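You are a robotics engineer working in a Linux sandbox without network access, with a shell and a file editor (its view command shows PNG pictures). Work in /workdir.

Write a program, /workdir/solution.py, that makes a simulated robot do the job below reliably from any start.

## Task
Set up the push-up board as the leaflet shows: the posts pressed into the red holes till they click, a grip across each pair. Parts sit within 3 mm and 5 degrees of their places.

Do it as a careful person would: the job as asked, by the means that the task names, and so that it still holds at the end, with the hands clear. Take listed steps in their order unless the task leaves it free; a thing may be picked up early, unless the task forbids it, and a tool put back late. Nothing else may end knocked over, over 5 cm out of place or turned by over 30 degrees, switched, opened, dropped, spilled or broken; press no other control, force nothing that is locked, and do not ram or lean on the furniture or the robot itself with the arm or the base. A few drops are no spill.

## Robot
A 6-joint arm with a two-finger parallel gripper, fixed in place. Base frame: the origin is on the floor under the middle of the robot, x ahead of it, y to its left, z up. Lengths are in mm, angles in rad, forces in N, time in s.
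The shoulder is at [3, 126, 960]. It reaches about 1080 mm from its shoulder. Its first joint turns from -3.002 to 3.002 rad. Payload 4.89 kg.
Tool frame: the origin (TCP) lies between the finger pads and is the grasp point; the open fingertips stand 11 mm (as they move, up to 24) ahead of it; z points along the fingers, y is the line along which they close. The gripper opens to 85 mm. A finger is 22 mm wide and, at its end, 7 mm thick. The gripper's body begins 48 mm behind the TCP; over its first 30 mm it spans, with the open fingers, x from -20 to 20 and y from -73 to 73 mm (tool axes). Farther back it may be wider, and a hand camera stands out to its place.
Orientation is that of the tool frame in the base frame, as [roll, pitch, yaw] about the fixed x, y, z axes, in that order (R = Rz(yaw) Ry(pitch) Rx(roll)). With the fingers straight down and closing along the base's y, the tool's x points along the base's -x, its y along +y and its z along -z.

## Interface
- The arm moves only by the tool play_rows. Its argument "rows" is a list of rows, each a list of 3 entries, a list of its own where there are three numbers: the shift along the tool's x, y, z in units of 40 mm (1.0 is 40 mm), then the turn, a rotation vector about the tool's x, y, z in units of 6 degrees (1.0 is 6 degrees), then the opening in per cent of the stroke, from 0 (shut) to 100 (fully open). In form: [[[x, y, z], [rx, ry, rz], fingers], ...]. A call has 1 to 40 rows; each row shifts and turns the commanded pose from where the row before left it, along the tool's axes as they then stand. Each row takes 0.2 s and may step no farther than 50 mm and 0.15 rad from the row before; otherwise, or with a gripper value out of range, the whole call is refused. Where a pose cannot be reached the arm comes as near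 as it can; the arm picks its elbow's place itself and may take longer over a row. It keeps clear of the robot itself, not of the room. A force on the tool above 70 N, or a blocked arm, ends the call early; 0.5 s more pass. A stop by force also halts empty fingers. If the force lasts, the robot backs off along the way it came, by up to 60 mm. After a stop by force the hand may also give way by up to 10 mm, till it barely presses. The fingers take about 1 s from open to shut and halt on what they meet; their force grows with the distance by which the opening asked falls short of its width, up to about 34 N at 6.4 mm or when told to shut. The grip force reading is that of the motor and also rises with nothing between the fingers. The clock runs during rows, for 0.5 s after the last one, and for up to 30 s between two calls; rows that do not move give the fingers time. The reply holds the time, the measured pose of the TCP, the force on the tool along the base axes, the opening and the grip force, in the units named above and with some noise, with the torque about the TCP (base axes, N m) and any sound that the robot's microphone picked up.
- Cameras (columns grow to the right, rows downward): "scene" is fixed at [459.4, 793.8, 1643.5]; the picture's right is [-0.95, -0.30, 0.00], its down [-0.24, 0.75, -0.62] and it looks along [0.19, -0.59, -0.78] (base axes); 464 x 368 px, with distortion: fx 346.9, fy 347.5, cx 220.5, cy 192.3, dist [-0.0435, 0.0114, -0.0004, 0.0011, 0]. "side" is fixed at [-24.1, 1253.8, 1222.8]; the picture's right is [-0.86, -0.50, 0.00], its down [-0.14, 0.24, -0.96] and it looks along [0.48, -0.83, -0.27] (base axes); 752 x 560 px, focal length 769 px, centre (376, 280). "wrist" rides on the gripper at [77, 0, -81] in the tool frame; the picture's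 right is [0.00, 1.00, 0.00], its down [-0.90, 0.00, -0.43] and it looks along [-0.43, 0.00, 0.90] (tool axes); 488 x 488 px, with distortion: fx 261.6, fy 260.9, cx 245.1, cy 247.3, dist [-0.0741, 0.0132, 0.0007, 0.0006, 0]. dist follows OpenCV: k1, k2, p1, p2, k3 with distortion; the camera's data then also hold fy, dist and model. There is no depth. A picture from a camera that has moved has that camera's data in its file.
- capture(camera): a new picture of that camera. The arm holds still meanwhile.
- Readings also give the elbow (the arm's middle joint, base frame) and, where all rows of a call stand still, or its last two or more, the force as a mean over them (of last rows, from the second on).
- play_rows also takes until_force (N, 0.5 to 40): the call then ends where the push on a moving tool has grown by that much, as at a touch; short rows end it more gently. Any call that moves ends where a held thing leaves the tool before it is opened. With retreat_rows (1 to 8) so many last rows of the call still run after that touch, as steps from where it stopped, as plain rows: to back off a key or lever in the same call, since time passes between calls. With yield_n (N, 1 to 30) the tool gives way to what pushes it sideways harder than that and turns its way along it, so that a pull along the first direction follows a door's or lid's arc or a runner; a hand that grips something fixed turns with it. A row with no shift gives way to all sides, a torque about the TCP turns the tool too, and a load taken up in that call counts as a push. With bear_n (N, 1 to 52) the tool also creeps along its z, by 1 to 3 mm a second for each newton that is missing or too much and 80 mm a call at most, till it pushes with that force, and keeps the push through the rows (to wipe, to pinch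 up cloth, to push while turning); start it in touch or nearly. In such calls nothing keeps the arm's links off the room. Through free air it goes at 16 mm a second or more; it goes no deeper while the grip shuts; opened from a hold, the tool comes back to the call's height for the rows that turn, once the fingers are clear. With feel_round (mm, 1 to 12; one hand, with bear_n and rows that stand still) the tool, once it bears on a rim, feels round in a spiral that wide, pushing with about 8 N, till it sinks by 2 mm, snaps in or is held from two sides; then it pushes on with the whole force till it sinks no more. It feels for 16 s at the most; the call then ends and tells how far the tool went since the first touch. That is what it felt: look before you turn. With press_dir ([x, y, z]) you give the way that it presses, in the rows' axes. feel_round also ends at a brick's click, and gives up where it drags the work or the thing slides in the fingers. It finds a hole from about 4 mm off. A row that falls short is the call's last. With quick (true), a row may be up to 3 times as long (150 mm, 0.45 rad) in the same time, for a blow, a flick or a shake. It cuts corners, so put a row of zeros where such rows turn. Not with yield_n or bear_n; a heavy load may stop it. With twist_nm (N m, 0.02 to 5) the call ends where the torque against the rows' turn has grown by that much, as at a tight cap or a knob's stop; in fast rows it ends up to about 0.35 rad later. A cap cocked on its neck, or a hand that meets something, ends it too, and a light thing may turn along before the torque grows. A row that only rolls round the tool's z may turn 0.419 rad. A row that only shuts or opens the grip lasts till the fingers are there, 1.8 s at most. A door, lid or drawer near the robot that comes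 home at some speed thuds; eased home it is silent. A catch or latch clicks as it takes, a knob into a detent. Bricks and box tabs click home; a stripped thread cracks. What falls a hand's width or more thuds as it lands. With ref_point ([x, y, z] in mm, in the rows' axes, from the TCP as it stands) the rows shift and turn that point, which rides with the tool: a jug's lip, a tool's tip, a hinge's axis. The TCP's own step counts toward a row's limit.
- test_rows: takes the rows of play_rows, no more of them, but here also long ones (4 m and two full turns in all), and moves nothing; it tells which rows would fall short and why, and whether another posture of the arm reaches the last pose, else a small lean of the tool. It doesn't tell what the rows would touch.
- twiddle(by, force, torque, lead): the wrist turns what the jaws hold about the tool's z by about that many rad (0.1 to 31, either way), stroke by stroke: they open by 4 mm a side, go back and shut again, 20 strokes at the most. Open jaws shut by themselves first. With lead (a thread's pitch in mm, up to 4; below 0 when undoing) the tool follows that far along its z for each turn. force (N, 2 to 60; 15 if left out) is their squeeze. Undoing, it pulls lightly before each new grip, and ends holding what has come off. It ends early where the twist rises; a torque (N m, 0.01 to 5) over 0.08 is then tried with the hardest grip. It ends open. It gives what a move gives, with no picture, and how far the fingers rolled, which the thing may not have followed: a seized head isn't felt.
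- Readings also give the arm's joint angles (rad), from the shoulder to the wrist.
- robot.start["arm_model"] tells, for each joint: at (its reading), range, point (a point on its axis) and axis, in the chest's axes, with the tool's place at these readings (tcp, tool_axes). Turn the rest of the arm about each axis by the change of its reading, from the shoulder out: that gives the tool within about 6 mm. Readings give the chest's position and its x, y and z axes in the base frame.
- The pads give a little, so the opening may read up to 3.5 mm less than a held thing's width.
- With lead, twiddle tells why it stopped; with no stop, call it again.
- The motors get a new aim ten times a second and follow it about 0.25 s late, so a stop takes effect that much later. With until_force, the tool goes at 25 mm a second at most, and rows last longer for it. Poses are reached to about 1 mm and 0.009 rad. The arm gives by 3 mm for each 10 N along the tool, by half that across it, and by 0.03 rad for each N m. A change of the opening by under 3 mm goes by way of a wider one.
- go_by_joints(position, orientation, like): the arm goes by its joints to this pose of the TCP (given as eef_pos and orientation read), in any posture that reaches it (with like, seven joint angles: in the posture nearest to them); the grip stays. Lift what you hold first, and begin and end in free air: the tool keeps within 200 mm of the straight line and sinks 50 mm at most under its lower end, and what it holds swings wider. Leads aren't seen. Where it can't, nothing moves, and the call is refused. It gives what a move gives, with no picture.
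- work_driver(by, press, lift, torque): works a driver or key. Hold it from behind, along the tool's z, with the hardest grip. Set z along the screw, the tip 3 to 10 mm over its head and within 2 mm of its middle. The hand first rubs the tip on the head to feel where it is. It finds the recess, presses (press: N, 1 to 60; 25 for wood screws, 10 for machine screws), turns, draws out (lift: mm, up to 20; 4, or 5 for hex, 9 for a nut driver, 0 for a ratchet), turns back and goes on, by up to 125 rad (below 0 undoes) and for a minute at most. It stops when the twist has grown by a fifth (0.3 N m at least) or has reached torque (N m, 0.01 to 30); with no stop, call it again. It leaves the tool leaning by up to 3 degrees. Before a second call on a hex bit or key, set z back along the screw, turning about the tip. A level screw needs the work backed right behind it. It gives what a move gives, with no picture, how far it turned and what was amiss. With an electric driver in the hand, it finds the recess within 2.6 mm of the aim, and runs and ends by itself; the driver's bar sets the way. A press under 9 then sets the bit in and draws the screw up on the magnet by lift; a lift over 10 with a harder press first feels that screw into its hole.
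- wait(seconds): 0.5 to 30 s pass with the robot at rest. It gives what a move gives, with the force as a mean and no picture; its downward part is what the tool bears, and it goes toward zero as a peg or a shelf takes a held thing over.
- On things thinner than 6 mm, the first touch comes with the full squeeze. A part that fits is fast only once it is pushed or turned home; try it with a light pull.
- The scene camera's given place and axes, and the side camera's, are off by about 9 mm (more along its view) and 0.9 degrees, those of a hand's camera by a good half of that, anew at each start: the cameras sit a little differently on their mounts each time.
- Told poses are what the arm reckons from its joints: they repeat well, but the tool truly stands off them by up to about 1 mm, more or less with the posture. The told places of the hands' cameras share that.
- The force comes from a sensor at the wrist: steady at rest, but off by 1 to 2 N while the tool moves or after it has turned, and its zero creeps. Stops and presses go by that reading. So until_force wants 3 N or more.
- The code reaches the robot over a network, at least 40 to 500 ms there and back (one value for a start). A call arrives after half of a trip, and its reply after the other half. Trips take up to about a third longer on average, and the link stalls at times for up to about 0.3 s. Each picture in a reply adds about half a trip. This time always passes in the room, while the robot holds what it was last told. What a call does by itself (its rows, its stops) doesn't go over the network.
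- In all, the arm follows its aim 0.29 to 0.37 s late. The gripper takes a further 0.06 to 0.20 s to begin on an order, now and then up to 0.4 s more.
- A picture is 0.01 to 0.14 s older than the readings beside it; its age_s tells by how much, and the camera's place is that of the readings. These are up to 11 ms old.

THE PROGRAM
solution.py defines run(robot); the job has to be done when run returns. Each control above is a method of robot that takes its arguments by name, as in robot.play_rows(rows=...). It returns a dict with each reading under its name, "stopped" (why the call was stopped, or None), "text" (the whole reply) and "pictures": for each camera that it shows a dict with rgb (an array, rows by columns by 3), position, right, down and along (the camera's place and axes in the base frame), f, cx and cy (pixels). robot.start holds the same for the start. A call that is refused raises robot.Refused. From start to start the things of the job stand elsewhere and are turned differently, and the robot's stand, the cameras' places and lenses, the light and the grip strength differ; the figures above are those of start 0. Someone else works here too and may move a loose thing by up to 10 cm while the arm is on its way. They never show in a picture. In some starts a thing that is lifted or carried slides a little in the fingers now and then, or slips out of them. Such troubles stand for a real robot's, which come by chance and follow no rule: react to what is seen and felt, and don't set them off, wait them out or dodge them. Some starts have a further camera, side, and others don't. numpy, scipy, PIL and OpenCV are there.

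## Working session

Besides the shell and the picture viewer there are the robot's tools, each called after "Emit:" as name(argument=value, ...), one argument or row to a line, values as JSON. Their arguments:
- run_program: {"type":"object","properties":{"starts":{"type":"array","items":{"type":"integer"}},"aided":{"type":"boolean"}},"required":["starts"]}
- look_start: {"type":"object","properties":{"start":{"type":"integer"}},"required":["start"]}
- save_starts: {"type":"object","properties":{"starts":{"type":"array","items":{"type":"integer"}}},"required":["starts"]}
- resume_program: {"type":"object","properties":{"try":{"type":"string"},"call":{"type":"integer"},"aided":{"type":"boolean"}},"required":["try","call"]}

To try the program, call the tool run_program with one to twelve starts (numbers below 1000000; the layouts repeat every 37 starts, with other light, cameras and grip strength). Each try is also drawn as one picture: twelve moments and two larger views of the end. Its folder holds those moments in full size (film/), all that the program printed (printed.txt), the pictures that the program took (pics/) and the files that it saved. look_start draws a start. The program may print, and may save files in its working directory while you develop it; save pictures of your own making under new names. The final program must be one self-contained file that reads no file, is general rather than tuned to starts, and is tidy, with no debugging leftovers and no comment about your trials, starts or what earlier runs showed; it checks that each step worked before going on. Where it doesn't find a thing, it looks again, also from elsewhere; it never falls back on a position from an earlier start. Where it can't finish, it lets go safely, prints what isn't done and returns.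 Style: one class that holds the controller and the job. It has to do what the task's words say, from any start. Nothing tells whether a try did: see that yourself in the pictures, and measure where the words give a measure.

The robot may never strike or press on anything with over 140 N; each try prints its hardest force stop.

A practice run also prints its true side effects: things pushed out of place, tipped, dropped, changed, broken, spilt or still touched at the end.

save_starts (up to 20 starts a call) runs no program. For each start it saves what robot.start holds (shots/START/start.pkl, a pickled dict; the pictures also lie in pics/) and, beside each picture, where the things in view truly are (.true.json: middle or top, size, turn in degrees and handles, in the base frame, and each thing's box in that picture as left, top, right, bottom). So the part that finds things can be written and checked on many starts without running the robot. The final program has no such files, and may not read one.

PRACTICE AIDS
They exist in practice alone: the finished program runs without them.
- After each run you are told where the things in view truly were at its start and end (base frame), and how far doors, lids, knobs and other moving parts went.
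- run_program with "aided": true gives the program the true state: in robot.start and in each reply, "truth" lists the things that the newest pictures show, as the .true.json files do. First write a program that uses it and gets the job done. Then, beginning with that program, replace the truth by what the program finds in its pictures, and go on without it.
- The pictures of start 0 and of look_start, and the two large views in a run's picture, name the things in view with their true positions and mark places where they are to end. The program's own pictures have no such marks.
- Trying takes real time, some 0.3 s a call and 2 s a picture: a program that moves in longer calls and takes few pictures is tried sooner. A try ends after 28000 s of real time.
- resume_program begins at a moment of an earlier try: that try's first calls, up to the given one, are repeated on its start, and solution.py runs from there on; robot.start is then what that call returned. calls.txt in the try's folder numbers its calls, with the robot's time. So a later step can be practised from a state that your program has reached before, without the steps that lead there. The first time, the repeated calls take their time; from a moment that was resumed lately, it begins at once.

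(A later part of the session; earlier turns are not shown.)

```bash
cd /workdir && cat build.sh && wc -l src/* && cat src/a_head.py src/d_arm.py
```

```text
#!/bin/bash
cd /workdir; cat src/[a-f]_*.py > final.py
if [ "$1" = final ]; then cp final.py solution.py; else cat final.py src/z_dev.py > solution.py; fi
python3 -m py_compile solution.py && wc -l solution.py
   46 src/a_head.py
   50 src/b_geo.py
  474 src/c_vision.py
  100 src/d_arm.py
  203 src/e_parts.py
  785 src/f_job.py
   74 src/z_dev.py
 1732 total
"""Sets up the push-up board: two posts in each pair of red holes, a grip across each pair.

Things are found by matching their edges in the wrist camera's pictures. Poses are 4 x 4
matrices in the base frame; lengths are in mm, angles in rad.
"""
from itertools import chain, product
from types import SimpleNamespace

import cv2
import numpy as np
from scipy.ndimage import maximum_filter
from scipy.optimize import least_squares
from scipy.spatial.transform import Rotation

X, Y, Z = np.eye(3)
DOWN = np.diag([-1.0, 1.0, -1.0, 1.0])     # fingers down, the hand camera on the -x side
STROKE = 85.0
TABLE_DEPTH = 620.0     # how far behind the table's front edge things are sought

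# Board: origin in the middle of its top, y along it, x toward the leaflet.
BOARD_SIZE = np.array([190.0, 560.0, 24.0])
RINGS = np.array([(x, side * y, 0.0) for side in (1, -1) for x, y in (
    (55, 242.7), (-55, 242.7), (55, 174.8), (-55, 174.8), (43.9, 35), (-33.9, 112.5))])
RING_COLOURS = ['red', 'red', 'blue', 'blue', 'yellow', 'yellow'] * 2
RING_RADIUS, HOLE_RADIUS = 24.6, 13.0

# Post: origin at the end of its peg, z toward its spigot; the profile is (z, radius).
POST_PROFILE = np.array([(0, 10.5), (2, 12.3), (18, 12.3), (18.01, 19), (24, 19), (30, 16),
                         (74, 16), (74.01, 8.5), (85.7, 8.5), (88, 6.6)])
POST_LENGTH, PEG_LENGTH, SHOULDER, POST_WIDTH = 88.0, 18.0, 74.0, 35.5
POST_LYING_TILT = np.radians(93.4)      # it rests on its flange and its shoulder

# Grip: origin in its middle, x along it, the sockets facing -z.
GRIP_HALF = np.array([74.0, 17.0, 17.0])
GRIP_BOXES = np.array([     # middle, half size and rounding of the socket block, its cap, the bar
    (55, 0, -8.5, 18.5, 16.7, 8.5, 1), (55, 0, 8.5, 18.8, 16.8, 8.5, 4.3),
    (0, 0, -1, 36.5, 16.2, 16, 9)])
GRIP_WIDTH = 34.0
TIPPING = np.radians(35)    # tilted this far on an edge, it falls back onto its face

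# Wooden rack: origin in its middle, x along it.
RACK_HALF = np.array([130.0, 23.0, 9.0])

# Leaflet: origin in the middle of its front bottom edge, x toward its back.
LEAFLET_WIDTH, LEAFLET_LENGTH, LEAFLET_DEPTH, LEAFLET_LEAN = 420.0, 305.0, 193.0, np.radians(30)


# ---------------------------------------------------------------- the arm's shape

def measure_arm(start, hand):
    """The links' sizes, from the joints' axes as they stand at the start."""
    model, chest = start['arm_model'], pose(start['chest position'], np.transpose(start['chest axes']))
    points, axes = apply(chest, model['point']), np.array(model['axis']) @ chest[:3, :3].T
    left = axes[1]
    arm = SimpleNamespace(
        base=np.r_[points[0, :2], points[1, 2]],
        upper=np.linalg.norm(np.cross(points[3] - points[1], left)),
        fore=np.linalg.norm(np.cross(points[4] - points[3], left)),
        fore_offset=(points[4] - points[0]) @ left, offset=(points[5] - points[0]) @ left,
        wrist=abs((points[6] - points[5]) @ axes[5]),
        hand=(apply(chest, model['tcp']) - points[5]) @ hand[:3, 2],
        roll_limit=min(np.abs(model['range'][6])) - 0.12, roll_zero=0.0)
    arm.roll_zero = model['at'][6] - wrist_roll(arm, hand[None])[0]
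    return arm


def wrist_axes(arm, positions, pointing):
    """The wrist's centre, the arm's left and the way from the second wrist joint to the centre."""
    centres = positions - arm.hand * pointing
    flat = (centres - arm.base) @ [1, 1j, 0]
    swing = np.angle(flat) - np.arcsin(np.minimum(arm.offset / np.abs(flat), 1))
    left = np.c_[-np.sin(swing), np.cos(swing), np.zeros(len(swing))]
    return centres, left, unit(np.cross(pointing, left))


def wrist_roll(arm, hands):
    """The last joint's angle for these poses of the hand."""
    ahead = wrist_axes(arm, hands[:, :3, 3], hands[:, :3, 2])[2]
    along_x, along_y = np.einsum('ni,nij->jn', ahead, hands[:, :3, :2])
    return (np.arctan2(-along_y, along_x) + arm.roll_zero + np.pi) % (2 * np.pi) - np.pi


def arm_balls(arm, hands):
    """Balls that cover the wrist and forearm, their radii, and the reach that is left."""
    centres, left, ahead = wrist_axes(arm, hands[:, :3, 3], hands[:, :3, 2])
    second = centres - arm.wrist * ahead
    first = second - (arm.offset - arm.fore_offset) * left
    shoulder = arm.base + arm.fore_offset * left
    span = np.linalg.norm(first - shoulder, axis=1, keepdims=True)
    way = (first - shoulder) / span
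    along = np.minimum((arm.upper ** 2 - arm.fore ** 2 + span ** 2) / (2 * span), arm.upper)
    elbow = shoulder + along * way + np.sqrt(arm.upper ** 2 - along ** 2) * np.cross(way, left)
    links = [(centres - 25 * hands[:, :3, 2], centres + 45 * hands[:, :3, 2], 3, 52),
             (second - 25 * ahead, centres, 4, 52), (first - 35 * left, second, 5, 52),
             (elbow, first, 9, 54), (elbow - 30 * left, elbow + 160 * left, 4, 75)]
    balls = np.concatenate([np.linspace(one, other, count, axis=1) for one, other, count, _ in links], 1)
    radii = np.concatenate([np.full(count, radius) for _, _, count, radius in links])
    return balls, radii, arm.upper + arm.fore - span[:, 0]


def body_room(arm, balls):
    """How far the wrist stays from the stand, and the elbow from what is behind it on the right."""
    wrist, elbow = balls[:, :12] - arm.base, balls[:, -1] - arm.base
    return np.c_[np.linalg.norm(wrist[..., :2], axis=2).min(1) - 148,
                 np.maximum(elbow[:, 0] + 140, elbow[:, 1] - 45)]


def gripper_balls(opening):
    """Balls (x, y, z, radius) that cover the gripper and its camera, in the tool frame."""
    gap, tip = opening / 2, fingertip(opening)
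    finger = ([(x, gap + y, tip - 0.5, 0.5) for x in (-10.5, 10.5) for y in (0.5, 6.5)]
              + [(x, gap + 3.5, tip - back, 4) for x in (-7, 0, 7) for back in (4, 12, 22, 33)]
              + [(0, gap + 7, tip - 18, 8), (0, gap + 11, tip - 31, 11), (0, gap + 14, tip - 46, 15),
                 (0, gap + 13, tip - 64, 20), (0, gap / 2 + 32, -78, 22), (0, 45, -102, 22),
                 (0, 14, -70, 22)])
    body = [(0, 0, -97, 42), (0, 0, -128, 45), (0, 0, -160, 45),
            (83, 0, -94, 31), (55, 0, -114, 18), (-38, 0, -112, 26)]
    return np.r_[finger, np.multiply(finger, [1, -1, 1, 1]), body]


def sweep(arm, start, end, step, straight=False):
    """Poses from after start to end, close enough together for one row each.

    Unless straight, the hand rolls the way round that keeps the last joint in its range.
    """
    ends = np.array([start, end])
    relative = rotation_vector(inverse(start) @ end)
    count = max(int(np.ceil(np.linalg.norm(end[:3, 3] - start[:3, 3]) / step)), 1)
    while True:
        shares = np.linspace(0, 1, count + 1)[:, None]
        hands = np.tile(np.eye(4), (count + 1, 1, 1))
        hands[:, :3, 3] = start[:3, 3] + shares * (end - start)[:3, 3]
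        if straight:
            hands[:, :3, :3] = start[:3, :3] @ Rotation.from_rotvec(shares * relative).as_matrix()
        else:
            pointing = unit(start[:3, 2] + shares * (end - start)[:3, 2])
            roll = np.linspace(*wrist_roll(arm, ends), count + 1)[:, None] - arm.roll_zero
            ahead = wrist_axes(arm, hands[:, :3, 3], pointing)[2]
            across = np.cos(roll) * ahead + np.sin(roll) * np.cross(pointing, ahead)
            hands[:, :3, :3] = np.stack([across, np.cross(pointing, across), pointing], -1)
        cosines = (np.einsum('nij,nij->n', hands[1:, :3, :3], hands[:-1, :3, :3]) - 1) / 2
        largest = np.arccos(np.clip(cosines.min(), -1, 1))
        if largest < 0.14:
            return hands[1:]
        count = max(count + 1, int(min(largest / 0.14, 8) * count))
```

```bash
cd /workdir && cat src/f_job.py
```

```text
# ---------------------------------------------------------------- the job

NOMINAL_BOARD_HEIGHT = 764.0    # a first guess; the height is then measured
# Where the hand goes to look round: place in the board's frame, yaw and lean.
FRONT_VIEWS = [((-60, -330, 305), 0, 0), ((-70, -60, 235), 0.5, -0.45),
               ((-110, 140, 235), -0.3, 0.2), ((-40, 340, 285), 0, 0)]
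CORNER_VIEWS = [((170, 380, 210), -0.5, 0.1), ((-60, 300, 215), -1.57, -0.3), ((170, -400, 210), 0.3, 0.1)]
BLANK_SPOT = (-40, 0, 0)        # where the board has no holes
WIDE, NARROW = 56.0, 44.0       # openings with which the fingers go round a part
LIFT, HOVER = 45.0, 22.0
SEATED = 4.0                    # a part may seem this far over its seat and still be in
STILL_THERE = 0.3               # the least support for a part whose place is known
NO_GRASP = 1000.0               # the cost of a resting place from which no grasp leads to the seat
MAX_TRIES = 12


class BoardAssembler:
    """Controls the arm and does the job. A step that goes wrong raises RuntimeError."""

    def __init__(self, robot):
        self.robot = robot
        self.troubles = (RuntimeError, ValueError, IndexError, cv2.error, robot.Refused)
        self.random = np.random.default_rng(0)
        self.reading = robot.start
        self.aim = self.measured()
        self.opening = STROKE
        self.clicked = False
        self.arm = measure_arm(robot.start, self.aim)
        self.mount = inverse(self.aim) @ make_view(robot.start['pictures']['wrist']).told
        self.correction = np.eye(4)
        self.board = self.leaflet = self.rack = self.table_limits = None
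        self.calibrated = self.mapped = False
        self.scatter = 0.0      # after a survey that broke off, how far the next strays from its places
        self.barred = np.empty((0, 3))
        self.loose = []
        self.held = None
        self.held_width = 0.0   # the opening when the held part was last seen
        self.mishaps = 0        # with the part that is held now
        self.touches = 0        # those of them in which it was halted on its way
        self.steps = leaflet_steps()

    # ------------------------------------------------------------ moving

    def measured(self):
        return pose(self.reading['eef_pos'],
                    Rotation.from_euler('xyz', self.reading['orientation']).as_matrix())

    def play(self, hands, **options):
        """Runs the hand through these poses. Tells whether it went all the way."""
        for first in range(0, len(hands), 40):
            rows, aim = [], self.aim
            for hand in hands[first:first + 40]:
                step, aim = inverse(aim) @ hand, hand
                rows.append([(step[:3, 3] / 40).tolist(), (np.degrees(rotation_vector(step)) / 6).tolist(),
                             float(100 * self.opening / STROKE)])
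            self.reading = self.robot.play_rows(rows=rows, **options)
            text = self.reading['text']
            self.clicked |= any(line.startswith('heard') and ('snap' in line or 'click' in line)
                                for line in text.splitlines())
            if 'out of reach' in text:
                self.bar(hands)
            halted = bool(self.reading['stopped']) or 'out of reach' in text
            self.aim = aim if options and not halted and 'bear_n' not in options else self.measured()
            if halted:
                return False
        return True

    def bar(self, hands):
        """Notes where the wrist could not go on this way, so that later ways keep off it."""
        wrists = arm_balls(self.arm, np.array([*hands, self.measured()]))[0][:, 0]
        nearest = np.linalg.norm(wrists[:-1] - wrists[-1], axis=1).argmin()
        self.barred = np.r_[self.barred, wrists[None, min(nearest + 1, len(hands) - 1)]]

    def follow(self, hands, **options):
        if not self.play(hands, **options):
            raise RuntimeError((self.reading['stopped'] or 'the arm fell short').split(';')[0])

    def line(self, *corners, step=30.0):
        """Poses along straight lines from where the hand is."""
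        ends = [self.aim, *corners]
        return np.concatenate([sweep(self.arm, start, end, step, straight=True)
                               for start, end in zip(ends, ends[1:])])

    @property
    def bearing(self):
        return heading(self.aim[:3, 3] - self.arm.base)

    def swing_to(self, bearing):
        """Takes the hand round the robot's stand on a wide, high arc."""
        places = circle(self.arm.base + 150 * Z, 520, np.linspace(self.bearing, bearing, 5))[0]
        self.play(self.line(*(pose(place) @ DOWN for place in places)))

    def set_fingers(self, opening):
        self.opening = opening
        self.play([self.aim] * 2)

    def holds(self, kind):
        return abs(self.reading['opening'] - kind.width) < 6 and self.reading['finger_force'] > 10

    def check_grasp(self):
        if not self.holds(self.held.kind):
            raise RuntimeError(f'the {self.held.kind.name} slipped out of the fingers')

    def load_bottom(self):
        return apply(self.aim, outline_of(self.held))[:, 2].min()

    # ------------------------------------------------------------ the room

    @property
    def table_height(self):
        return self.board[2, 3] - BOARD_SIZE[2]

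    def placed(self):
        return [make_part(step.kind, self.board @ step.seat) for step in self.steps if step.done]

    def obstacles(self, skip=None):
        """Rounded boxes: pose, half size, rounding, and what a mm of room from each is worth."""
        boxes = [(pose((self.table_height - 500) * Z), (3000, 3000, 500), 0, 4),
                 (self.board @ pose(-BOARD_SIZE[2] / 2 * Z), BOARD_SIZE / 2, 0, 3)]
        if self.leaflet is not None:
            sheet, foot = np.array([LEAFLET_WIDTH / 2, LEAFLET_LENGTH / 2, 60]), LEAFLET_DEPTH / 2
            boxes += [(pose((self.table_limits[1] - 500) * Y), (3000, 500, 3000), 12, 1),
                      (self.leaflet @ leaflet_sheet() @ pose(sheet * [0, 1, 1]), sheet, 4, 1),
                      (self.leaflet @ pose(foot * X), (foot, sheet[0], 3), 2, 2)]
        if self.rack is not None:
            boxes.append((self.rack, RACK_HALF, 1, 2))
        return boxes + [(part.frame @ pose(part.kind.middle), part.kind.half, part.kind.rounding, 1)
                        for part in self.loose + self.placed() if part is not skip]

    def distances(self, points, skip=None):
        """From these points to each obstacle, along a new last axis."""
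        return np.stack([box_distance(apply(inverse(frame), points), half) - rounding
                         for frame, half, rounding, _ in self.obstacles(skip)], -1)

    def gaps(self, hands, opening, load=None, skip=None):
        """How far arm, hand and load stay from each obstacle at each pose; below 0 is no good."""
        hands = np.reshape(hands, (-1, 4, 4))
        balls = gripper_balls(opening)
        if load is not None:
            balls = np.r_[balls, np.c_[apply(load.frame, load.kind.balls[:, :3]), load.kind.balls[:, 3]]]
        links, radii, spare = arm_balls(self.arm, hands)
        centres = np.concatenate(
            [hands[:, None, :3, 3] + balls[:, :3] @ hands[:, :3, :3].transpose(0, 2, 1), links], 1)
        gaps = (self.distances(centres, skip) - np.r_[balls[:, 3], radii][:, None]).min(1)
        gaps *= [worth for *_, worth in self.obstacles(skip)]
        from_barred = np.linalg.norm(links[:, :1] - self.barred, axis=2) - 25
        roll_left = self.arm.roll_limit - np.abs(wrist_roll(self.arm, hands))
        return np.c_[gaps, 3 * spare - 15, 2 * body_room(self.arm, links), from_barred, 300 * roll_left]

    def over_table(self, points):
        """How far inside the table's open edges these points lie."""
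        front, _, high = self.table_limits
        return np.minimum(points[..., 0] - front, high - points[..., 1])

    def ground(self, points):
        """The height of the board or table under these points."""
        inside = (np.abs(apply(inverse(self.board), points)[..., :2]) < BOARD_SIZE[:2] / 2).all(-1)
        return self.table_height + BOARD_SIZE[2] * inside

    # ------------------------------------------------------------ planning

    def toward_robot(self, hand):
        return unit((self.arm.base - hand[:3, 3]) * [1, 1, 0])

    def way_cost(self, corners):
        """A way's length; with a load, more where that is high up or near the table's edge."""
        ends = np.array([corner[:3, 3] for corner in corners])
        weights = 1.0
        if self.held is not None:
            points = np.linspace(ends[:-1], ends[1:], 12)
            hanging = -(outline_of(self.held) @ corners[0][2, :3]).min()
            fall = np.maximum(points[..., 2] - hanging - self.ground(points), 0)
            weights = ((1 + fall / 20) * (1 + 6 * np.exp(-self.over_table(points) / 60))).mean(0)
        return (np.linalg.norm(np.diff(ends, axis=0), axis=1) * weights).sum()

    def hops(self, start, end):
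        """Ways from one pose to another, straight or over the top, as (cost, corners), best first."""
        ways = [[start, end]]
        for rise, inward in product((0, 30, 60, 100, 160, 240), (0, 0.8)):
            level = max(start[2, 3], end[2, 3]) + rise
            raised = [pose((level - hand[2, 3]) * (Z + inward * self.toward_robot(hand))) @ hand
                      for hand in (start, end) if level > hand[2, 3] + 1]
            if raised:
                ways.append([start, *raised, end])
        return sorted(((self.way_cost(way), way) for way in ways), key=lambda hop: hop[0])

    def route(self, start, target, margin):
        """The corners of the best way that keeps this margin, or near its ends, what they have."""
        width = self.held.kind.width if self.held else self.opening
        ends = np.array([start, target])
        at_ends = self.gaps(ends, width, self.held)

        def free(corners):
            hands = np.concatenate([sweep(self.arm, *leg, 15) for leg in zip(corners, corners[1:])])
            away = np.linalg.norm(hands[:, None, :3, 3] - ends[:, :3, 3], axis=2)
            wanted = np.minimum((at_ends - 3 + margin / 150 * away[..., None]).min(1), margin)
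            return (self.gaps(hands, width, self.held) >= wanted).all()

        def best_hop(one, other, limit):
            return next(((cost, corners[1:]) for cost, corners in self.hops(one, other)
                         if cost < limit and free(corners)), (np.inf, []))

        least, best = best_hop(start, target, np.inf)
        direct = sweep(self.arm, start, target, 20)
        aside = unit(np.cross(Z, (target - start)[:3, 3]))
        vias = [pose(detour * aside) @ direct[int(share * (len(direct) - 1))] for share, detour
                in product((0.15, 0.3, 0.45, 0.6, 0.8), (0, 40, -40, 85, -85, 130, -130, 190, -190))]
        if self.held:
            vias = [pose((ends[:, 2, 3].min() - via[2, 3]) * Z) @ via for via in vias]
        for via in sorted(vias, key=lambda via: self.way_cost([start, via, target])):
            if self.way_cost([start, via, target]) < 0.9 * least and free([via, via]):
                cost, first = best_hop(start, via, least)
                more, second = best_hop(via, target, least - cost)
                if cost + more < 0.9 * least:
                    least, best = cost + more, first + second
        return best

    def legs(self, start, target, margin, step):
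        """The poses along each leg of a free way."""
        corners = self.route(start, target, margin) or self.route(start, target, margin / 3)
        if not corners:
            raise RuntimeError('no free way for the arm')
        return [sweep(self.arm, *leg, step) for leg in zip([start, *corners], corners)]

    def lowered(self, hands, margin):
        """The way with the load as close over the table or board as there is room for."""
        drops = np.arange(0, 130, 3.0)
        tried = np.array([pose(-drop * Z) for drop in drops]) @ hands[:, None]
        gaps = self.gaps(tried, self.held.kind.width, self.held).reshape(len(hands), len(drops), -1)
        fits = (gaps >= np.minimum(gaps[:, :1], margin)).all(2)
        fits[-1, 1:] = False
        floors = hands[:, 2, 3] - drops[np.cumprod(fits, 1).sum(1) - 1]
        run = np.r_[0, np.linalg.norm(np.diff(hands[:, :2, 3], axis=0), axis=1).cumsum()]
        low = hands.copy()
        low[:, 2, 3] = np.minimum((floors - 1.5 * np.abs(run[:, None] - run)).max(1), hands[:, 2, 3])
        return low

    def travel(self, target):
        """Goes to the target with room on all sides."""
        legs = self.legs(self.aim, target, 35, 40)
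        self.follow(np.concatenate([np.r_[leg, leg[-1:]] for leg in legs])[:-1])

    def carry(self, target):
        """Takes the load there low and gently, a stretch at a time; halts where it touches or slides.

        After repeated touches it goes high and wide, for something unseen is then in the way.
        """
        wary = self.touches > 1
        lift, margin = (POST_LENGTH + HOVER, 45) if wary else (LIFT, 22)
        start = pose(max(self.table_height + lift - self.load_bottom(), 0) * Z) @ self.aim
        way = np.concatenate([start[None], *self.legs(start, target, margin, 10)])
        way = way if wary else self.lowered(way, margin)
        for stretch in (self.line(way[0], step=10), *np.split(way[1:], range(8, len(way) - 1, 8))):
            went = self.play(stretch, until_force=6)
            self.check_grasp()
            if not went:
                self.touches += 1
                raise RuntimeError(f'the {self.held.kind.name} was halted on its way')
            if abs(self.reading['opening'] - self.held_width) > 0.9:
                raise RuntimeError(f'the {self.held.kind.name} has slid in the fingers')

    def awkwardness(self, stages, openings, skip=None):
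        """A cost for each way of passing through the stages; infinite where one doesn't fit."""
        room = np.min([self.gaps(hands, opening, skip=skip).min(1)
                       for hands, opening in zip(stages, openings)], 0)
        spare = np.min([arm_balls(self.arm, hands)[2] for hands in stages], 0)
        cost = (1.5 * np.maximum(20 - room, 0) + 0.5 * np.maximum(35 - spare, 0)
                + 3 * np.abs(wrist_roll(self.arm, stages[0])))
        return np.where(room > 2, cost, np.inf)

    def lead_in(self, hands, part):
        """The poses from which the open hand comes to these grasps: aloft, and just before."""
        before = hands @ pose(-40 * Z)
        balls = gripper_balls(WIDE)
        lowest = (before[:, 2, 3:] + before[:, 2, :3] @ balls[:, :3].T - balls[:, 3]).min(1)
        clear = max(self.table_height + POST_LENGTH, outline_of(part)[:, 2].max()) + 14
        aloft = before.copy()
        aloft[:, 2, 3] += np.maximum(clear - lowest, 0)
        return aloft, before

    def grasp_costs(self, part, hands, opening):
        aloft, before = self.lead_in(hands, part)
        coming = [hands, (hands + before) / 2, before, (before + aloft) / 2, aloft]
< truncated lines 286-476 >
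....loose
                                      if part.score > part.kind.sure)]
                kept = []
                for part in sorted(finds, key=lambda part: -part.score):
                    known = [other for other in others + kept + self.placed() if other.kind in (kind, GRIP)]
                    if part.score > kind.likely and not any(overlap(part, other) for other in known):
                        kept.append(part)
                self.loose = others + kept[:self.wanted(kind)]

    def survey(self):
        """Looks over the whole table, and again from elsewhere while parts are missing or in doubt."""
        views = [self.look()] if self.calibrated else []
        before = [self.aim] + [part.frame for part in self.loose]
        self.opening = STROKE
        scatter, self.scatter = self.scatter, 40.0
        views += self.look_from(FRONT_VIEWS, scatter)
        if not self.calibrated:
            self.map_room(views)
        views += self.look_from(CORNER_VIEWS, scatter)
        self.map_room(views)
        self.calibrated, self.scatter = True, 0.0
        self.find_parts(views)
        for _ in range(2):
            if not (self.all_found(POST) and self.all_found(GRIP)):
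                sure = [part.frame for part in self.loose if part.score > part.kind.sure]
                hints = [frame[:3, 3] for frame in before + [part.frame for part in self.loose]
                         if all(np.linalg.norm((frame - other)[:3, 3]) > 20 for other in sure)]
                views += self.look_from(self.new_vantages(views, hints))
                self.find_parts(views)
        self.mapped = True

    def check_part(self, part, view):
        """Updates a loose part's pose from a close view."""
        seen = locate([view], part.kind, part.frame, 6)
        if seen.score < STILL_THERE:
            raise RuntimeError(f'the {part.kind.name} is not where it was seen')
        part.frame = seen.frame

    def check_board(self, view):
        """The board's pose as the rings in a close view show it."""
        load = [apply(view.hand, outline_of(self.held))] if self.held else []
        view = masked(view, load + [outline_of(part) for part in self.placed() + self.loose])
        about = pose((*view.hand[:2, 3], self.board[2, 3]))
        board = fit_pose([view], board_edges, self.board, [4, 4, 0.7, 0, 0, 0.01], about,
                         reaches=(8, 6, 4, 3, 2, 1.5))
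        share, count = support([view], board_edges, board)
        if share < 0.4 and count > 25:
            self.mapped = False
            raise RuntimeError('the board is not where it was seen')
        return board

    def check_held(self, view):
        """Updates how the held part sits between the fingers."""
        kind = self.held.kind
        seen = locate_held(view, kind, squeezed(kind, self.held.frame))
        if seen.score < 0.2:
            raise RuntimeError(f'the {kind.name} is not seen in the fingers')
        self.held = make_part(kind, inverse(view.hand) @ seen.frame, seen.score)
        self.held_width = self.reading['opening']

    def check_seated(self, step):
        """Looks whether a part that has been let go sits in its place."""
        view, kind = self.look(), step.kind
        seat = self.check_board(view) @ step.seat
        seen = locate([view], kind, seat, 6, free=True)
        error = inverse(seat) @ seen.frame
        if (seen.score < STILL_THERE or abs(kind.axis @ error[:3, :3] @ kind.axis) < np.cos(0.09)
                or np.linalg.norm(middle_of(kind, error) - kind.middle) > 6):
            step.done = False
            raise RuntimeError(f'the {kind.name} does not sit in its place')

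    # ------------------------------------------------------------ handling

    def take(self, grasp):
        """Brings the fingers round a part and closes them on it."""
        part, kind = grasp.part, grasp.part.kind
        relative = inverse(part.frame) @ grasp.hand
        self.opening = grasp.opening
        self.travel(self.lead_in(grasp.hand[None], part)[0][0])
        view = self.look()
        self.check_part(part, view)
        hand = part.frame @ relative
        if kind is GRIP and not stands(kind, part.frame):
            part.frame = read_roll(view, part.frame)
        if on_its_side(part):       # a hold on its upper half leaves room to tip it
            tips = apply(hand, fingertip(kind.width) * Z)[2]
            hand[2, 3] += max(self.ground(part.frame[:3, 3]) + GRIP_HALF[2] + 2 - tips, 0)
        if self.gaps(hand, grasp.opening, skip=part).min() < -3:
            raise RuntimeError(f'no room to take the {kind.name}')
        if not self.play(self.line(self.lead_in(hand[None], part)[1][0], hand, step=8), until_force=8):
            if np.linalg.norm((self.aim - hand)[:3, 3]) > 5:
                raise RuntimeError(f'the fingers met something on their way to the {kind.name}')
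            self.follow(self.line(pose(2 * Z) @ self.aim))
        self.check_part(part, self.look())
        self.set_fingers(0)
        if not self.holds(kind):
            raise RuntimeError(f'the fingers did not close on the {kind.name}')
        self.loose = [other for other in self.loose if other is not part]
        self.held = make_part(kind, squeezed(kind, inverse(self.aim) @ part.frame))
        self.held_width, self.mishaps, self.touches = self.reading['opening'], 0, 0

    def let_go(self):
        """Opens the fingers and draws the hand back. Gives the part as it was left."""
        part = make_part(self.held.kind, self.measured() @ self.held.frame)
        self.held = None
        self.set_fingers(NARROW)
        aloft, before = self.lead_in(self.aim[None], part)
        self.follow(self.line(before[0], aloft[0], step=15))
        return part

    def put_down(self, depth):
        """Lowers the held part till it touches, by this much at most, and leaves it there."""
        self.play(self.line(pose(-depth * Z) @ self.aim, step=3), until_force=4)
        part = self.let_go()
        self.loose.append(part)
        self.mapped &= not on_its_side(part)

    def set_down(self, seat=None):
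        """Sets the held part down on a free spot, or after many mishaps, right where it is."""
        if self.mishaps < 6:
            self.carry(pose(HOVER * Z) @ self.resting_hand(seat))
            self.put_down(HOVER + 12)
        else:
            self.mapped = False
            self.put_down(self.load_bottom() - self.table_height + 12)

    def line_up(self, step):
        """Brings the held part just over its seat. Gives the hand's pose with the part home."""
        kind = step.kind
        above = pose((kind.depth + HOVER) * Z)
        home = self.best_placing(kind, self.held.frame, self.board @ step.seat)[1]
        self.carry(above @ home)
        for _ in range(4):
            view = self.look()
            self.check_held(view)
            seat = self.check_board(view) @ step.seat
            now = inverse(seat) @ view.hand @ self.held.frame
            spin = np.arctan2(now[1, 0] - now[0, 1], now[0, 0] + now[1, 1])
            if kind is GRIP:
                spin = np.pi * np.round(spin / np.pi)
            home = seat @ turn(Z, spin) @ inverse(self.held.frame)
            if self.gaps(home, kind.width).min() < -3:
                raise RuntimeError(f'the {kind.name} cannot be put in as it is held')
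            change = inverse(view.hand) @ above @ home
            if np.linalg.norm(change[:3, 3]) < 4 and np.linalg.norm(rotation_vector(change)) < 0.04:
                self.aim = view.hand
                return home
            self.follow(self.line(above @ home, step=10))
        raise RuntimeError(f'the {kind.name} does not stay put in the fingers')

    def press(self, home, level, force):
        """Presses toward home till the force is felt. Tells how far over its level the part stays."""
        def short():
            return middle_of(self.held.kind, self.measured() @ self.held.frame)[2] - level

        self.play(self.line(pose(-0.7 * force * Z) @ home, step=4), until_force=force)
        self.check_grasp()
        if short() > SEATED and not self.clicked:   # it may be in, and have slid in the fingers
            self.check_held(self.look())
        return short()

    def is_fast(self):
        """Tries the held post with a light pull."""
        start = self.measured()
        self.follow(self.line(start, start))
        before = self.reading['ft_force'][2]
        self.follow(self.line(pose(3 * Z) @ start, pose(3 * Z) @ start))
        pull = min(before, 0) - self.reading['ft_force'][2]
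        self.follow(self.line(start))
        return pull > 3

    def press_home(self, kind, home):
        """Presses the held part into its seat; a post has to click, or else prove fast."""
        self.clicked = False
        level = middle_of(kind, home @ self.held.frame)[2]
        short = self.press(home, level, kind.force)
        if short > 0.5 * kind.depth and self.mishaps and not self.clicked:
            self.play([self.aim] * 3, bear_n=10, feel_round=4, press_dir=(-self.aim[2, :3]).tolist())
            home = pose((self.aim - home)[:3, 3] * [1, 1, 0]) @ home
            short = self.press(home, level, kind.force)
        if kind is POST and short < 0.5 * kind.depth and not self.clicked:
            short = self.press(home, level, 2 * kind.force)
        if not (short < SEATED if kind is GRIP else self.clicked or self.is_fast()):
            self.play(self.line(pose((kind.depth + 10 - short) * Z) @ self.aim, step=3), until_force=6)
            raise RuntimeError(f'the {kind.name} did not go home')

    # ------------------------------------------------------------ the steps

    def in_hole(self, part, step):
        return part.kind is POST and np.linalg.norm((part.frame - self.board @ step.seat)[:3, 3]) < 12

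    def in_the_way(self, part, step):
        balls = step.kind.balls
        centres = apply(inverse(part.frame) @ self.board @ step.seat, balls[:, :3]) - part.kind.middle
        return (box_distance(centres, part.kind.half) - part.kind.rounding - balls[:, 3]).min() < 20

    def choose_grasp(self, step):
        """Which part to take for a step and how.

        One that lies in the step's way comes first, else those farthest from the last seat.
        """
        free = [part for part in self.loose if not any(self.in_hole(part, other) for other in self.steps)]
        parts = ([part for part in self.loose if self.in_hole(part, step)]
                 or [part for part in free if self.in_the_way(part, step)][:1]
                 or [part for part in free if part.kind is step.kind])
        if not parts:
            step.tries += 3     # a few searches are enough
            raise RuntimeError(f'no loose {step.kind.name} is to be seen')
        last = (self.board @ self.steps[-1].seat)[:3, 3]
        for seat in (self.board @ step.seat, None) if parts[0].kind is step.kind else (None,):
            grasp = min((self.best_grasp(part, seat) for part in parts),
                        key=lambda grasp: grasp.cost - 0.25 * np.linalg.norm(grasp.part.frame[:3, 3] - last))
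            if np.isfinite(grasp.cost):
                return grasp
        raise RuntimeError(f'there is no room to take a {parts[0].kind.name}')

    def do_step(self, step):
        """Does a step, or else clears its way or sets its part down better for the next try."""
        kind, seat, home = step.kind, self.board @ step.seat, None
        if self.held is None:
            grasp = self.choose_grasp(step)
            self.take(grasp)
            if self.in_hole(grasp.part, step):
                home = pose((seat - grasp.part.frame)[2, 3] * Z) @ self.aim
        if self.held.kind is not kind:
            self.set_down()
            return
        if home is None:
            if self.mishaps > 2 or not np.isfinite(self.best_placing(kind, self.held.frame, seat)[0]):
                self.set_down(seat)
                self.mapped &= self.mishaps < 3
                return
            home = self.line_up(step)
            self.follow(self.line(pose((kind.depth + 5) * Z) @ home, step=10))
        self.press_home(kind, home)
        self.let_go()
        step.done = True
        self.check_seated(step)

    def recover(self):
        """After trouble: keeps a part that is still held, else clears the hand to look round anew."""
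        self.play([self.aim])
        if self.held is not None and self.holds(self.held.kind):
            self.mishaps += 1
            self.play(self.line(pose(15 * Z) @ self.aim, step=5))
            return
        self.held, self.mapped = None, False
        if self.opening < NARROW:
            self.set_fingers(NARROW)
        if self.aim[2, 3] < self.table_height + 170:
            self.play(self.line(self.aim @ pose(-30 * Z), step=15))
            self.play(self.line(pose(50 * Z) @ self.aim, step=15))

    def attempt(self, name, action, *arguments):
        try:
            action(*arguments)
        except self.troubles as trouble:
            print(f'{name}: {trouble}')
            self.recover()

    def work_on(self, step):
        if self.held is not None and self.mishaps < 4:
            self.check_held(self.look())
        if self.held is not None and not (self.mapped and self.held.kind is step.kind):
            self.set_down()
        if not self.mapped:
            self.survey()
        self.do_step(step)

    def inspect(self, step):
        """Looks once more at a grip that was put on earlier."""
        self.travel(self.board @ pose(90 * Z) @ step.seat @ DOWN)
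        self.check_seated(step)

    def next_step(self):
        return next((step for step in self.steps if not step.done and step.tries < MAX_TRIES
                     and all(need.done for need in step.needs)), None)

    def withdraw(self):
        """Sets down whatever is still held and lifts the hand clear."""
        for _ in range(MAX_TRIES):
            if self.held is not None:
                self.attempt('setting down', self.set_down)
        self.look_from(FRONT_VIEWS[2:3])

    def assemble(self):
        """Works through the steps, then again through any that a last look shows undone."""
        while self.next_step() is not None:
            while (step := self.next_step()) is not None:
                step.tries += 1
                self.attempt(step.name, self.work_on, step)
            for step in self.steps[:-1]:
                if step.done and step.kind is GRIP and self.held is None:
                    self.attempt(step.name, self.inspect, step)

    def run(self):
        try:
            self.find_board()
            try:
                self.assemble()
            finally:
                self.withdraw()
        except self.troubles as trouble:
            print(trouble)
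        undone = [step.name for step in self.steps if not step.done]
        print('not done: ' + ', '.join(undone) if undone else 'the board is set up')


def run(robot):
    BoardAssembler(robot).run()
```

```bash
cd /workdir && sed -n 283,480p src/f_job.py
```

```text
    def grasp_costs(self, part, hands, opening):
        aloft, before = self.lead_in(hands, part)
        coming = [hands, (hands + before) / 2, before, (before + aloft) / 2, aloft]
        leaving = [hands, pose(LIFT * Z) @ hands]
        return self.awkwardness(coming + leaving, [opening] * 5 + [part.kind.width] * 2, skip=part)

    def placing_costs(self, kind, hands, skip=None):
        stages = [hands, pose(LIFT * Z) @ hands, hands @ pose(-40 * Z)]
        lean = np.arccos(np.clip(-hands[:, 2, 2], -1, 1))
        costs = 30 * lean + self.awkwardness(stages, [NARROW, kind.width, NARROW], skip)
        return np.where(lean < 1.1, costs, np.inf)

    def best_placing(self, kind, in_hand, seat, skip=None):
        """The cost and the hand's pose with which a part held like this best goes to its seat."""
        hands = np.array([seat @ turn(Z, spin) @ inverse(in_hand) for spin in kind.spins])
        costs = self.placing_costs(kind, hands, skip)
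        return costs.min(), hands[costs.argmin()]

    def best_grasp(self, part, seat=None):
        """The best grasp of a part; with a seat, one from which the part can go there."""
        hands, extra = grasps(part.kind, part.frame)
        best = SimpleNamespace(cost=np.inf, part=part)
        placings = {}
        for opening, penalty in ((WIDE, 0), (NARROW, 20)):
            costs = self.grasp_costs(part, hands, opening) + extra + penalty if penalty < best.cost else []
            for index in np.argsort(costs):
                cost, in_hand = costs[index], squeezed(part.kind, inverse(hands[index]) @ part.frame)
                if cost >= best.cost:
                    break
                if seat is not None:
                    key = tuple(np.round(in_hand, 1).ravel())
                    if key not in placings:
                        placings[key] = self.best_placing(part.kind, in_hand, seat, part)[0]
                    cost += placings[key]
                if cost < best.cost:
                    best = SimpleNamespace(cost=cost, part=part, hand=hands[index], opening=opening)
        return best

    def resting_hand(self, seat=None):
        """The hand's pose that sets the held part down where it can best be taken for its seat."""
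        kind = self.held.kind
        front, low, high = self.table_limits
        area = (front + 110, front + 400, low + 120, high - 110)
        spots = level_grid(area, self.table_height, 45).reshape(-1, 3)
        spots = spots[np.argsort(np.linalg.norm(spots - self.aim[:3, 3], axis=1))]
        spots = spots[self.distances(spots + 15 * Z)[:, 1:].min(1) > 80][:6]
        blank = apply(self.board, BLANK_SPOT)
        if self.distances(blank + 15 * Z)[2:].min() > 80:
            spots = np.r_[blank[None], spots]
        in_hand = squeezed(kind, self.held.frame)
        least, best = np.inf, None
        for spot in spots:
            rests = pose(spot) @ np.array(resting(kind, in_hand))
            costs = self.placing_costs(kind, rests @ inverse(in_hand))
            for index in np.flatnonzero(np.isfinite(costs)):
                part = make_part(kind, rests[index])
                if seat is not None and not on_its_side(part):
                    costs[index] += min(self.best_grasp(part, seat).cost, NO_GRASP)
            if costs.min() < least:
                least, best = costs.min(), rests[costs.argmin()]
            if least < NO_GRASP:
                break
        if best is None:
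            raise RuntimeError(f'no place to set the {kind.name} down')
        return best @ inverse(in_hand)

    # ------------------------------------------------------------ looking

    def look(self):
        view = make_view(self.robot.capture(camera='wrist')['pictures']['wrist'])
        view.hand = view.told @ inverse(self.mount)
        view.pose = view.told @ self.correction
        hide_gripper(view, view.hand, self.reading['opening'])
        return view

    def hand_at(self, place, yaw, lean):
        return self.board @ pose(place, yaw * Z) @ turn(Y, -lean) @ DOWN

    def look_from(self, vantages, scatter=0.0):
        """Pictures from places over the board, drawn in toward the robot where need be."""
        views = []
        for vantage in vantages:
            hand = pose(scatter * self.random.uniform((-1, -1, 0), 1)) @ self.hand_at(*vantage)
            for shift in range(0, 300, 25):
                nearer = pose(shift * self.toward_robot(hand)) @ hand
                if self.gaps(nearer, self.opening).min() > 30:
                    self.travel(nearer)
                    views.append(self.look())
                    break
        return views

    def new_vantages(self, views, hints, count=4):
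        """Places to look from: for the spots near the hints, and for those that the views missed."""
        front, low, high = self.table_limits
        area = (front + 30, front + TABLE_DEPTH, low + 30, high)
        spots = level_grid(area, self.table_height, 35).reshape(-1, 3)
        points = spots[:, None] + box_corners((-15, -15, 0), (15, 15, POST_LENGTH))

        def sight(view, camera):
            """How well a part on each spot shows from there: whole, near by and from its side."""
            view = masked(SimpleNamespace(**{**vars(view), 'pose': camera}), [leaflet_hull(self.leaflet)])
            shown = sample(view.free, project(view, points), cv2.INTER_NEAREST).mean(1)
            rays = spots - camera[:3, 3]
            return (shown ** 2 * np.interp(np.linalg.norm(rays, axis=1), (300, 650), (0.7, 0))
                    * np.interp(np.linalg.norm(rays[:, :2], axis=1), (0, 160), (0.3, 1)))

        nearest = np.linalg.norm((spots[:, None] - hints)[..., :2], axis=2).min(1)
        need = 0.3 * np.prod([1 - sight(view, view.pose) for view in views], 0) + np.exp(-nearest / 90)
        draws = self.random.uniform((-170, -520, 160, -np.pi, -0.45), (280, 420, 280, np.pi, 0.45), (1200, 5))
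        vantages = [(draw[:3], *draw[3:]) for draw in draws]
        hands = np.array([self.hand_at(*vantage) for vantage in vantages])
        roomy = np.flatnonzero(self.gaps(hands, STROKE).min(1) > 40)
        sights = np.array([sight(views[-1], hand @ self.mount) for hand in hands[roomy]])
        chosen = []
        for _ in range(count):
            best = (sights @ need ** 2).argmax()
            need *= 1 - sights[best]
            chosen.append(vantages[roomy[best]])
        return sorted(chosen, key=lambda vantage: vantage[0][1])

    def find_board(self):
        """The board's rough pose, from the first pictures that look down, or else from over the table."""
        sightings = [spot_board(make_view(picture), NOMINAL_BOARD_HEIGHT)
                     for picture in self.robot.start['pictures'].values() if picture['along'][2] < -0.5]
        if self.bearing > 0.9:
            self.swing_to(0.7)
        for bearing in (0.4, 0.0, -0.4, 0.8):
            if max(count for _, count in sightings) < 7:
                self.swing_to(bearing)
                sightings.append(spot_board(self.look(), NOMINAL_BOARD_HEIGHT))
        self.board = max(sightings, key=lambda sighting: sighting[1])[0]
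        if self.board is None:
            raise RuntimeError('the board is not to be seen')

    def map_room(self, views):
        """Finds the board, the table's edges, the leaflet and the rack."""
        board, count = max((spot_board(view, self.board[2, 3]) for view in views),
                           key=lambda sighting: sighting[1])
        if not count:
            raise RuntimeError('the board is not to be seen')
        if self.calibrated:
            self.board = fit_pose(views, board_edges, board, [5, 5, 0, 0, 0, 0.02])
        else:
            self.correction, self.board = calibrate(views, board)
            for view in views:
                view.pose = view.told @ self.correction
        self.table_limits = front, low, high = table_edges(views, self.board)
        self.rack = spot_rack(views, (front, front + TABLE_DEPTH, low, high), self.table_height)
        stances = [pose(self.table_height * Z, angle * Z) for angle in np.arange(-0.24, 0.25, 0.03)]
        area = (self.board[0, 3] + 60, front + TABLE_DEPTH - 100, low + 300, high - 100)
        rough = scan(views, leaflet_edges, stances, area, self.table_height + 60, 1, blur=1.5)[0]
        self.leaflet = fit_pose(views, leaflet_edges, rough, [8, 8, 0, 0, 0, 0.03])

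    def wanted(self, kind):
        """How many parts of a kind should be lying loose."""
        return sum(step.kind is kind and not step.done for step in self.steps)

    def all_found(self, kind):
        return sum(part.kind is kind and part.score > kind.sure for part in self.loose) >= self.wanted(kind)

    def rough_poses(self, views, kind):
        """Lists of places where a part may be, the likeliest ways for it to rest first."""
        front, low, high = self.table_limits
        table, top = self.table_height, self.board[2, 3]
        corners = apply(self.board, box_corners(-BOARD_SIZE / 2 - 50, BOARD_SIZE / 2 + 50))
        whole = (front, front + TABLE_DEPTH, low, high)
        board = np.c_[corners.min(0), corners.max(0)][:2].ravel()
        if kind is GRIP:
            yield [rough for height, view in product((table, top), views)
                   for rough in spot_grips(view, height + GRIP_HALF[2])]
            yield [self.board @ pose(7 * Z) @ step.seat for step in self.steps if step.kind is GRIP]
            searches = [(whole, lying(kind, table)[:12]), (board, lying(kind, top)[:12]),
                        (board, lying(kind, table + 14, tilt=0.2))]
        else:
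            yield scan(views, kind.edges, [pose((table + 2) * Z)], whole, table + 46, 14, step=3.0)
            yield [self.board @ pose(ring - 15 * Z) for ring in RINGS]
            searches = [(board, [pose(top * Z)]), (whole, lying(kind, table)), (board, lying(kind, top)),
                        (board, lying(kind, table + 12, tilt=0.3) + lying(kind, table + 12, tilt=-0.3))]
        for area, stances in searches:
            level = middle_of(kind, stances[0])[2]
            yield scan(views, kind.edges, stances, area, level, 14 if kind is POST else 5)

    def find_parts(self, views):
        """Makes the list of loose parts anew: the best finds that don't overlap, as many as are due."""
        views = [masked(view, [leaflet_hull(self.leaflet)]) for view in views]
        before, self.loose = self.loose, []
        for kind in (GRIP, POST):
            others, finds = self.loose, []
            last_seen = [part.frame for part in before if part.kind is kind]
            searches = chain([last_seen], self.rough_poses(views, kind))
            while not self.all_found(kind) and (roughs := next(searches, None)) is not None:
                finds += [recognise(views, kind, rough) for rough in roughs
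                          if rough[0, 3] < self.table_limits[0] + TABLE_DEPTH
                          and not any(overlap(make_part(kind, rough), part) for part in self.loose
                                      if part.score > part.kind.sure)]
                kept = []
                for part in sorted(finds, key=lambda part: -part.score):
                    known = [other for other in others + kept + self.placed() if other.kind in (kind, GRIP)]
```

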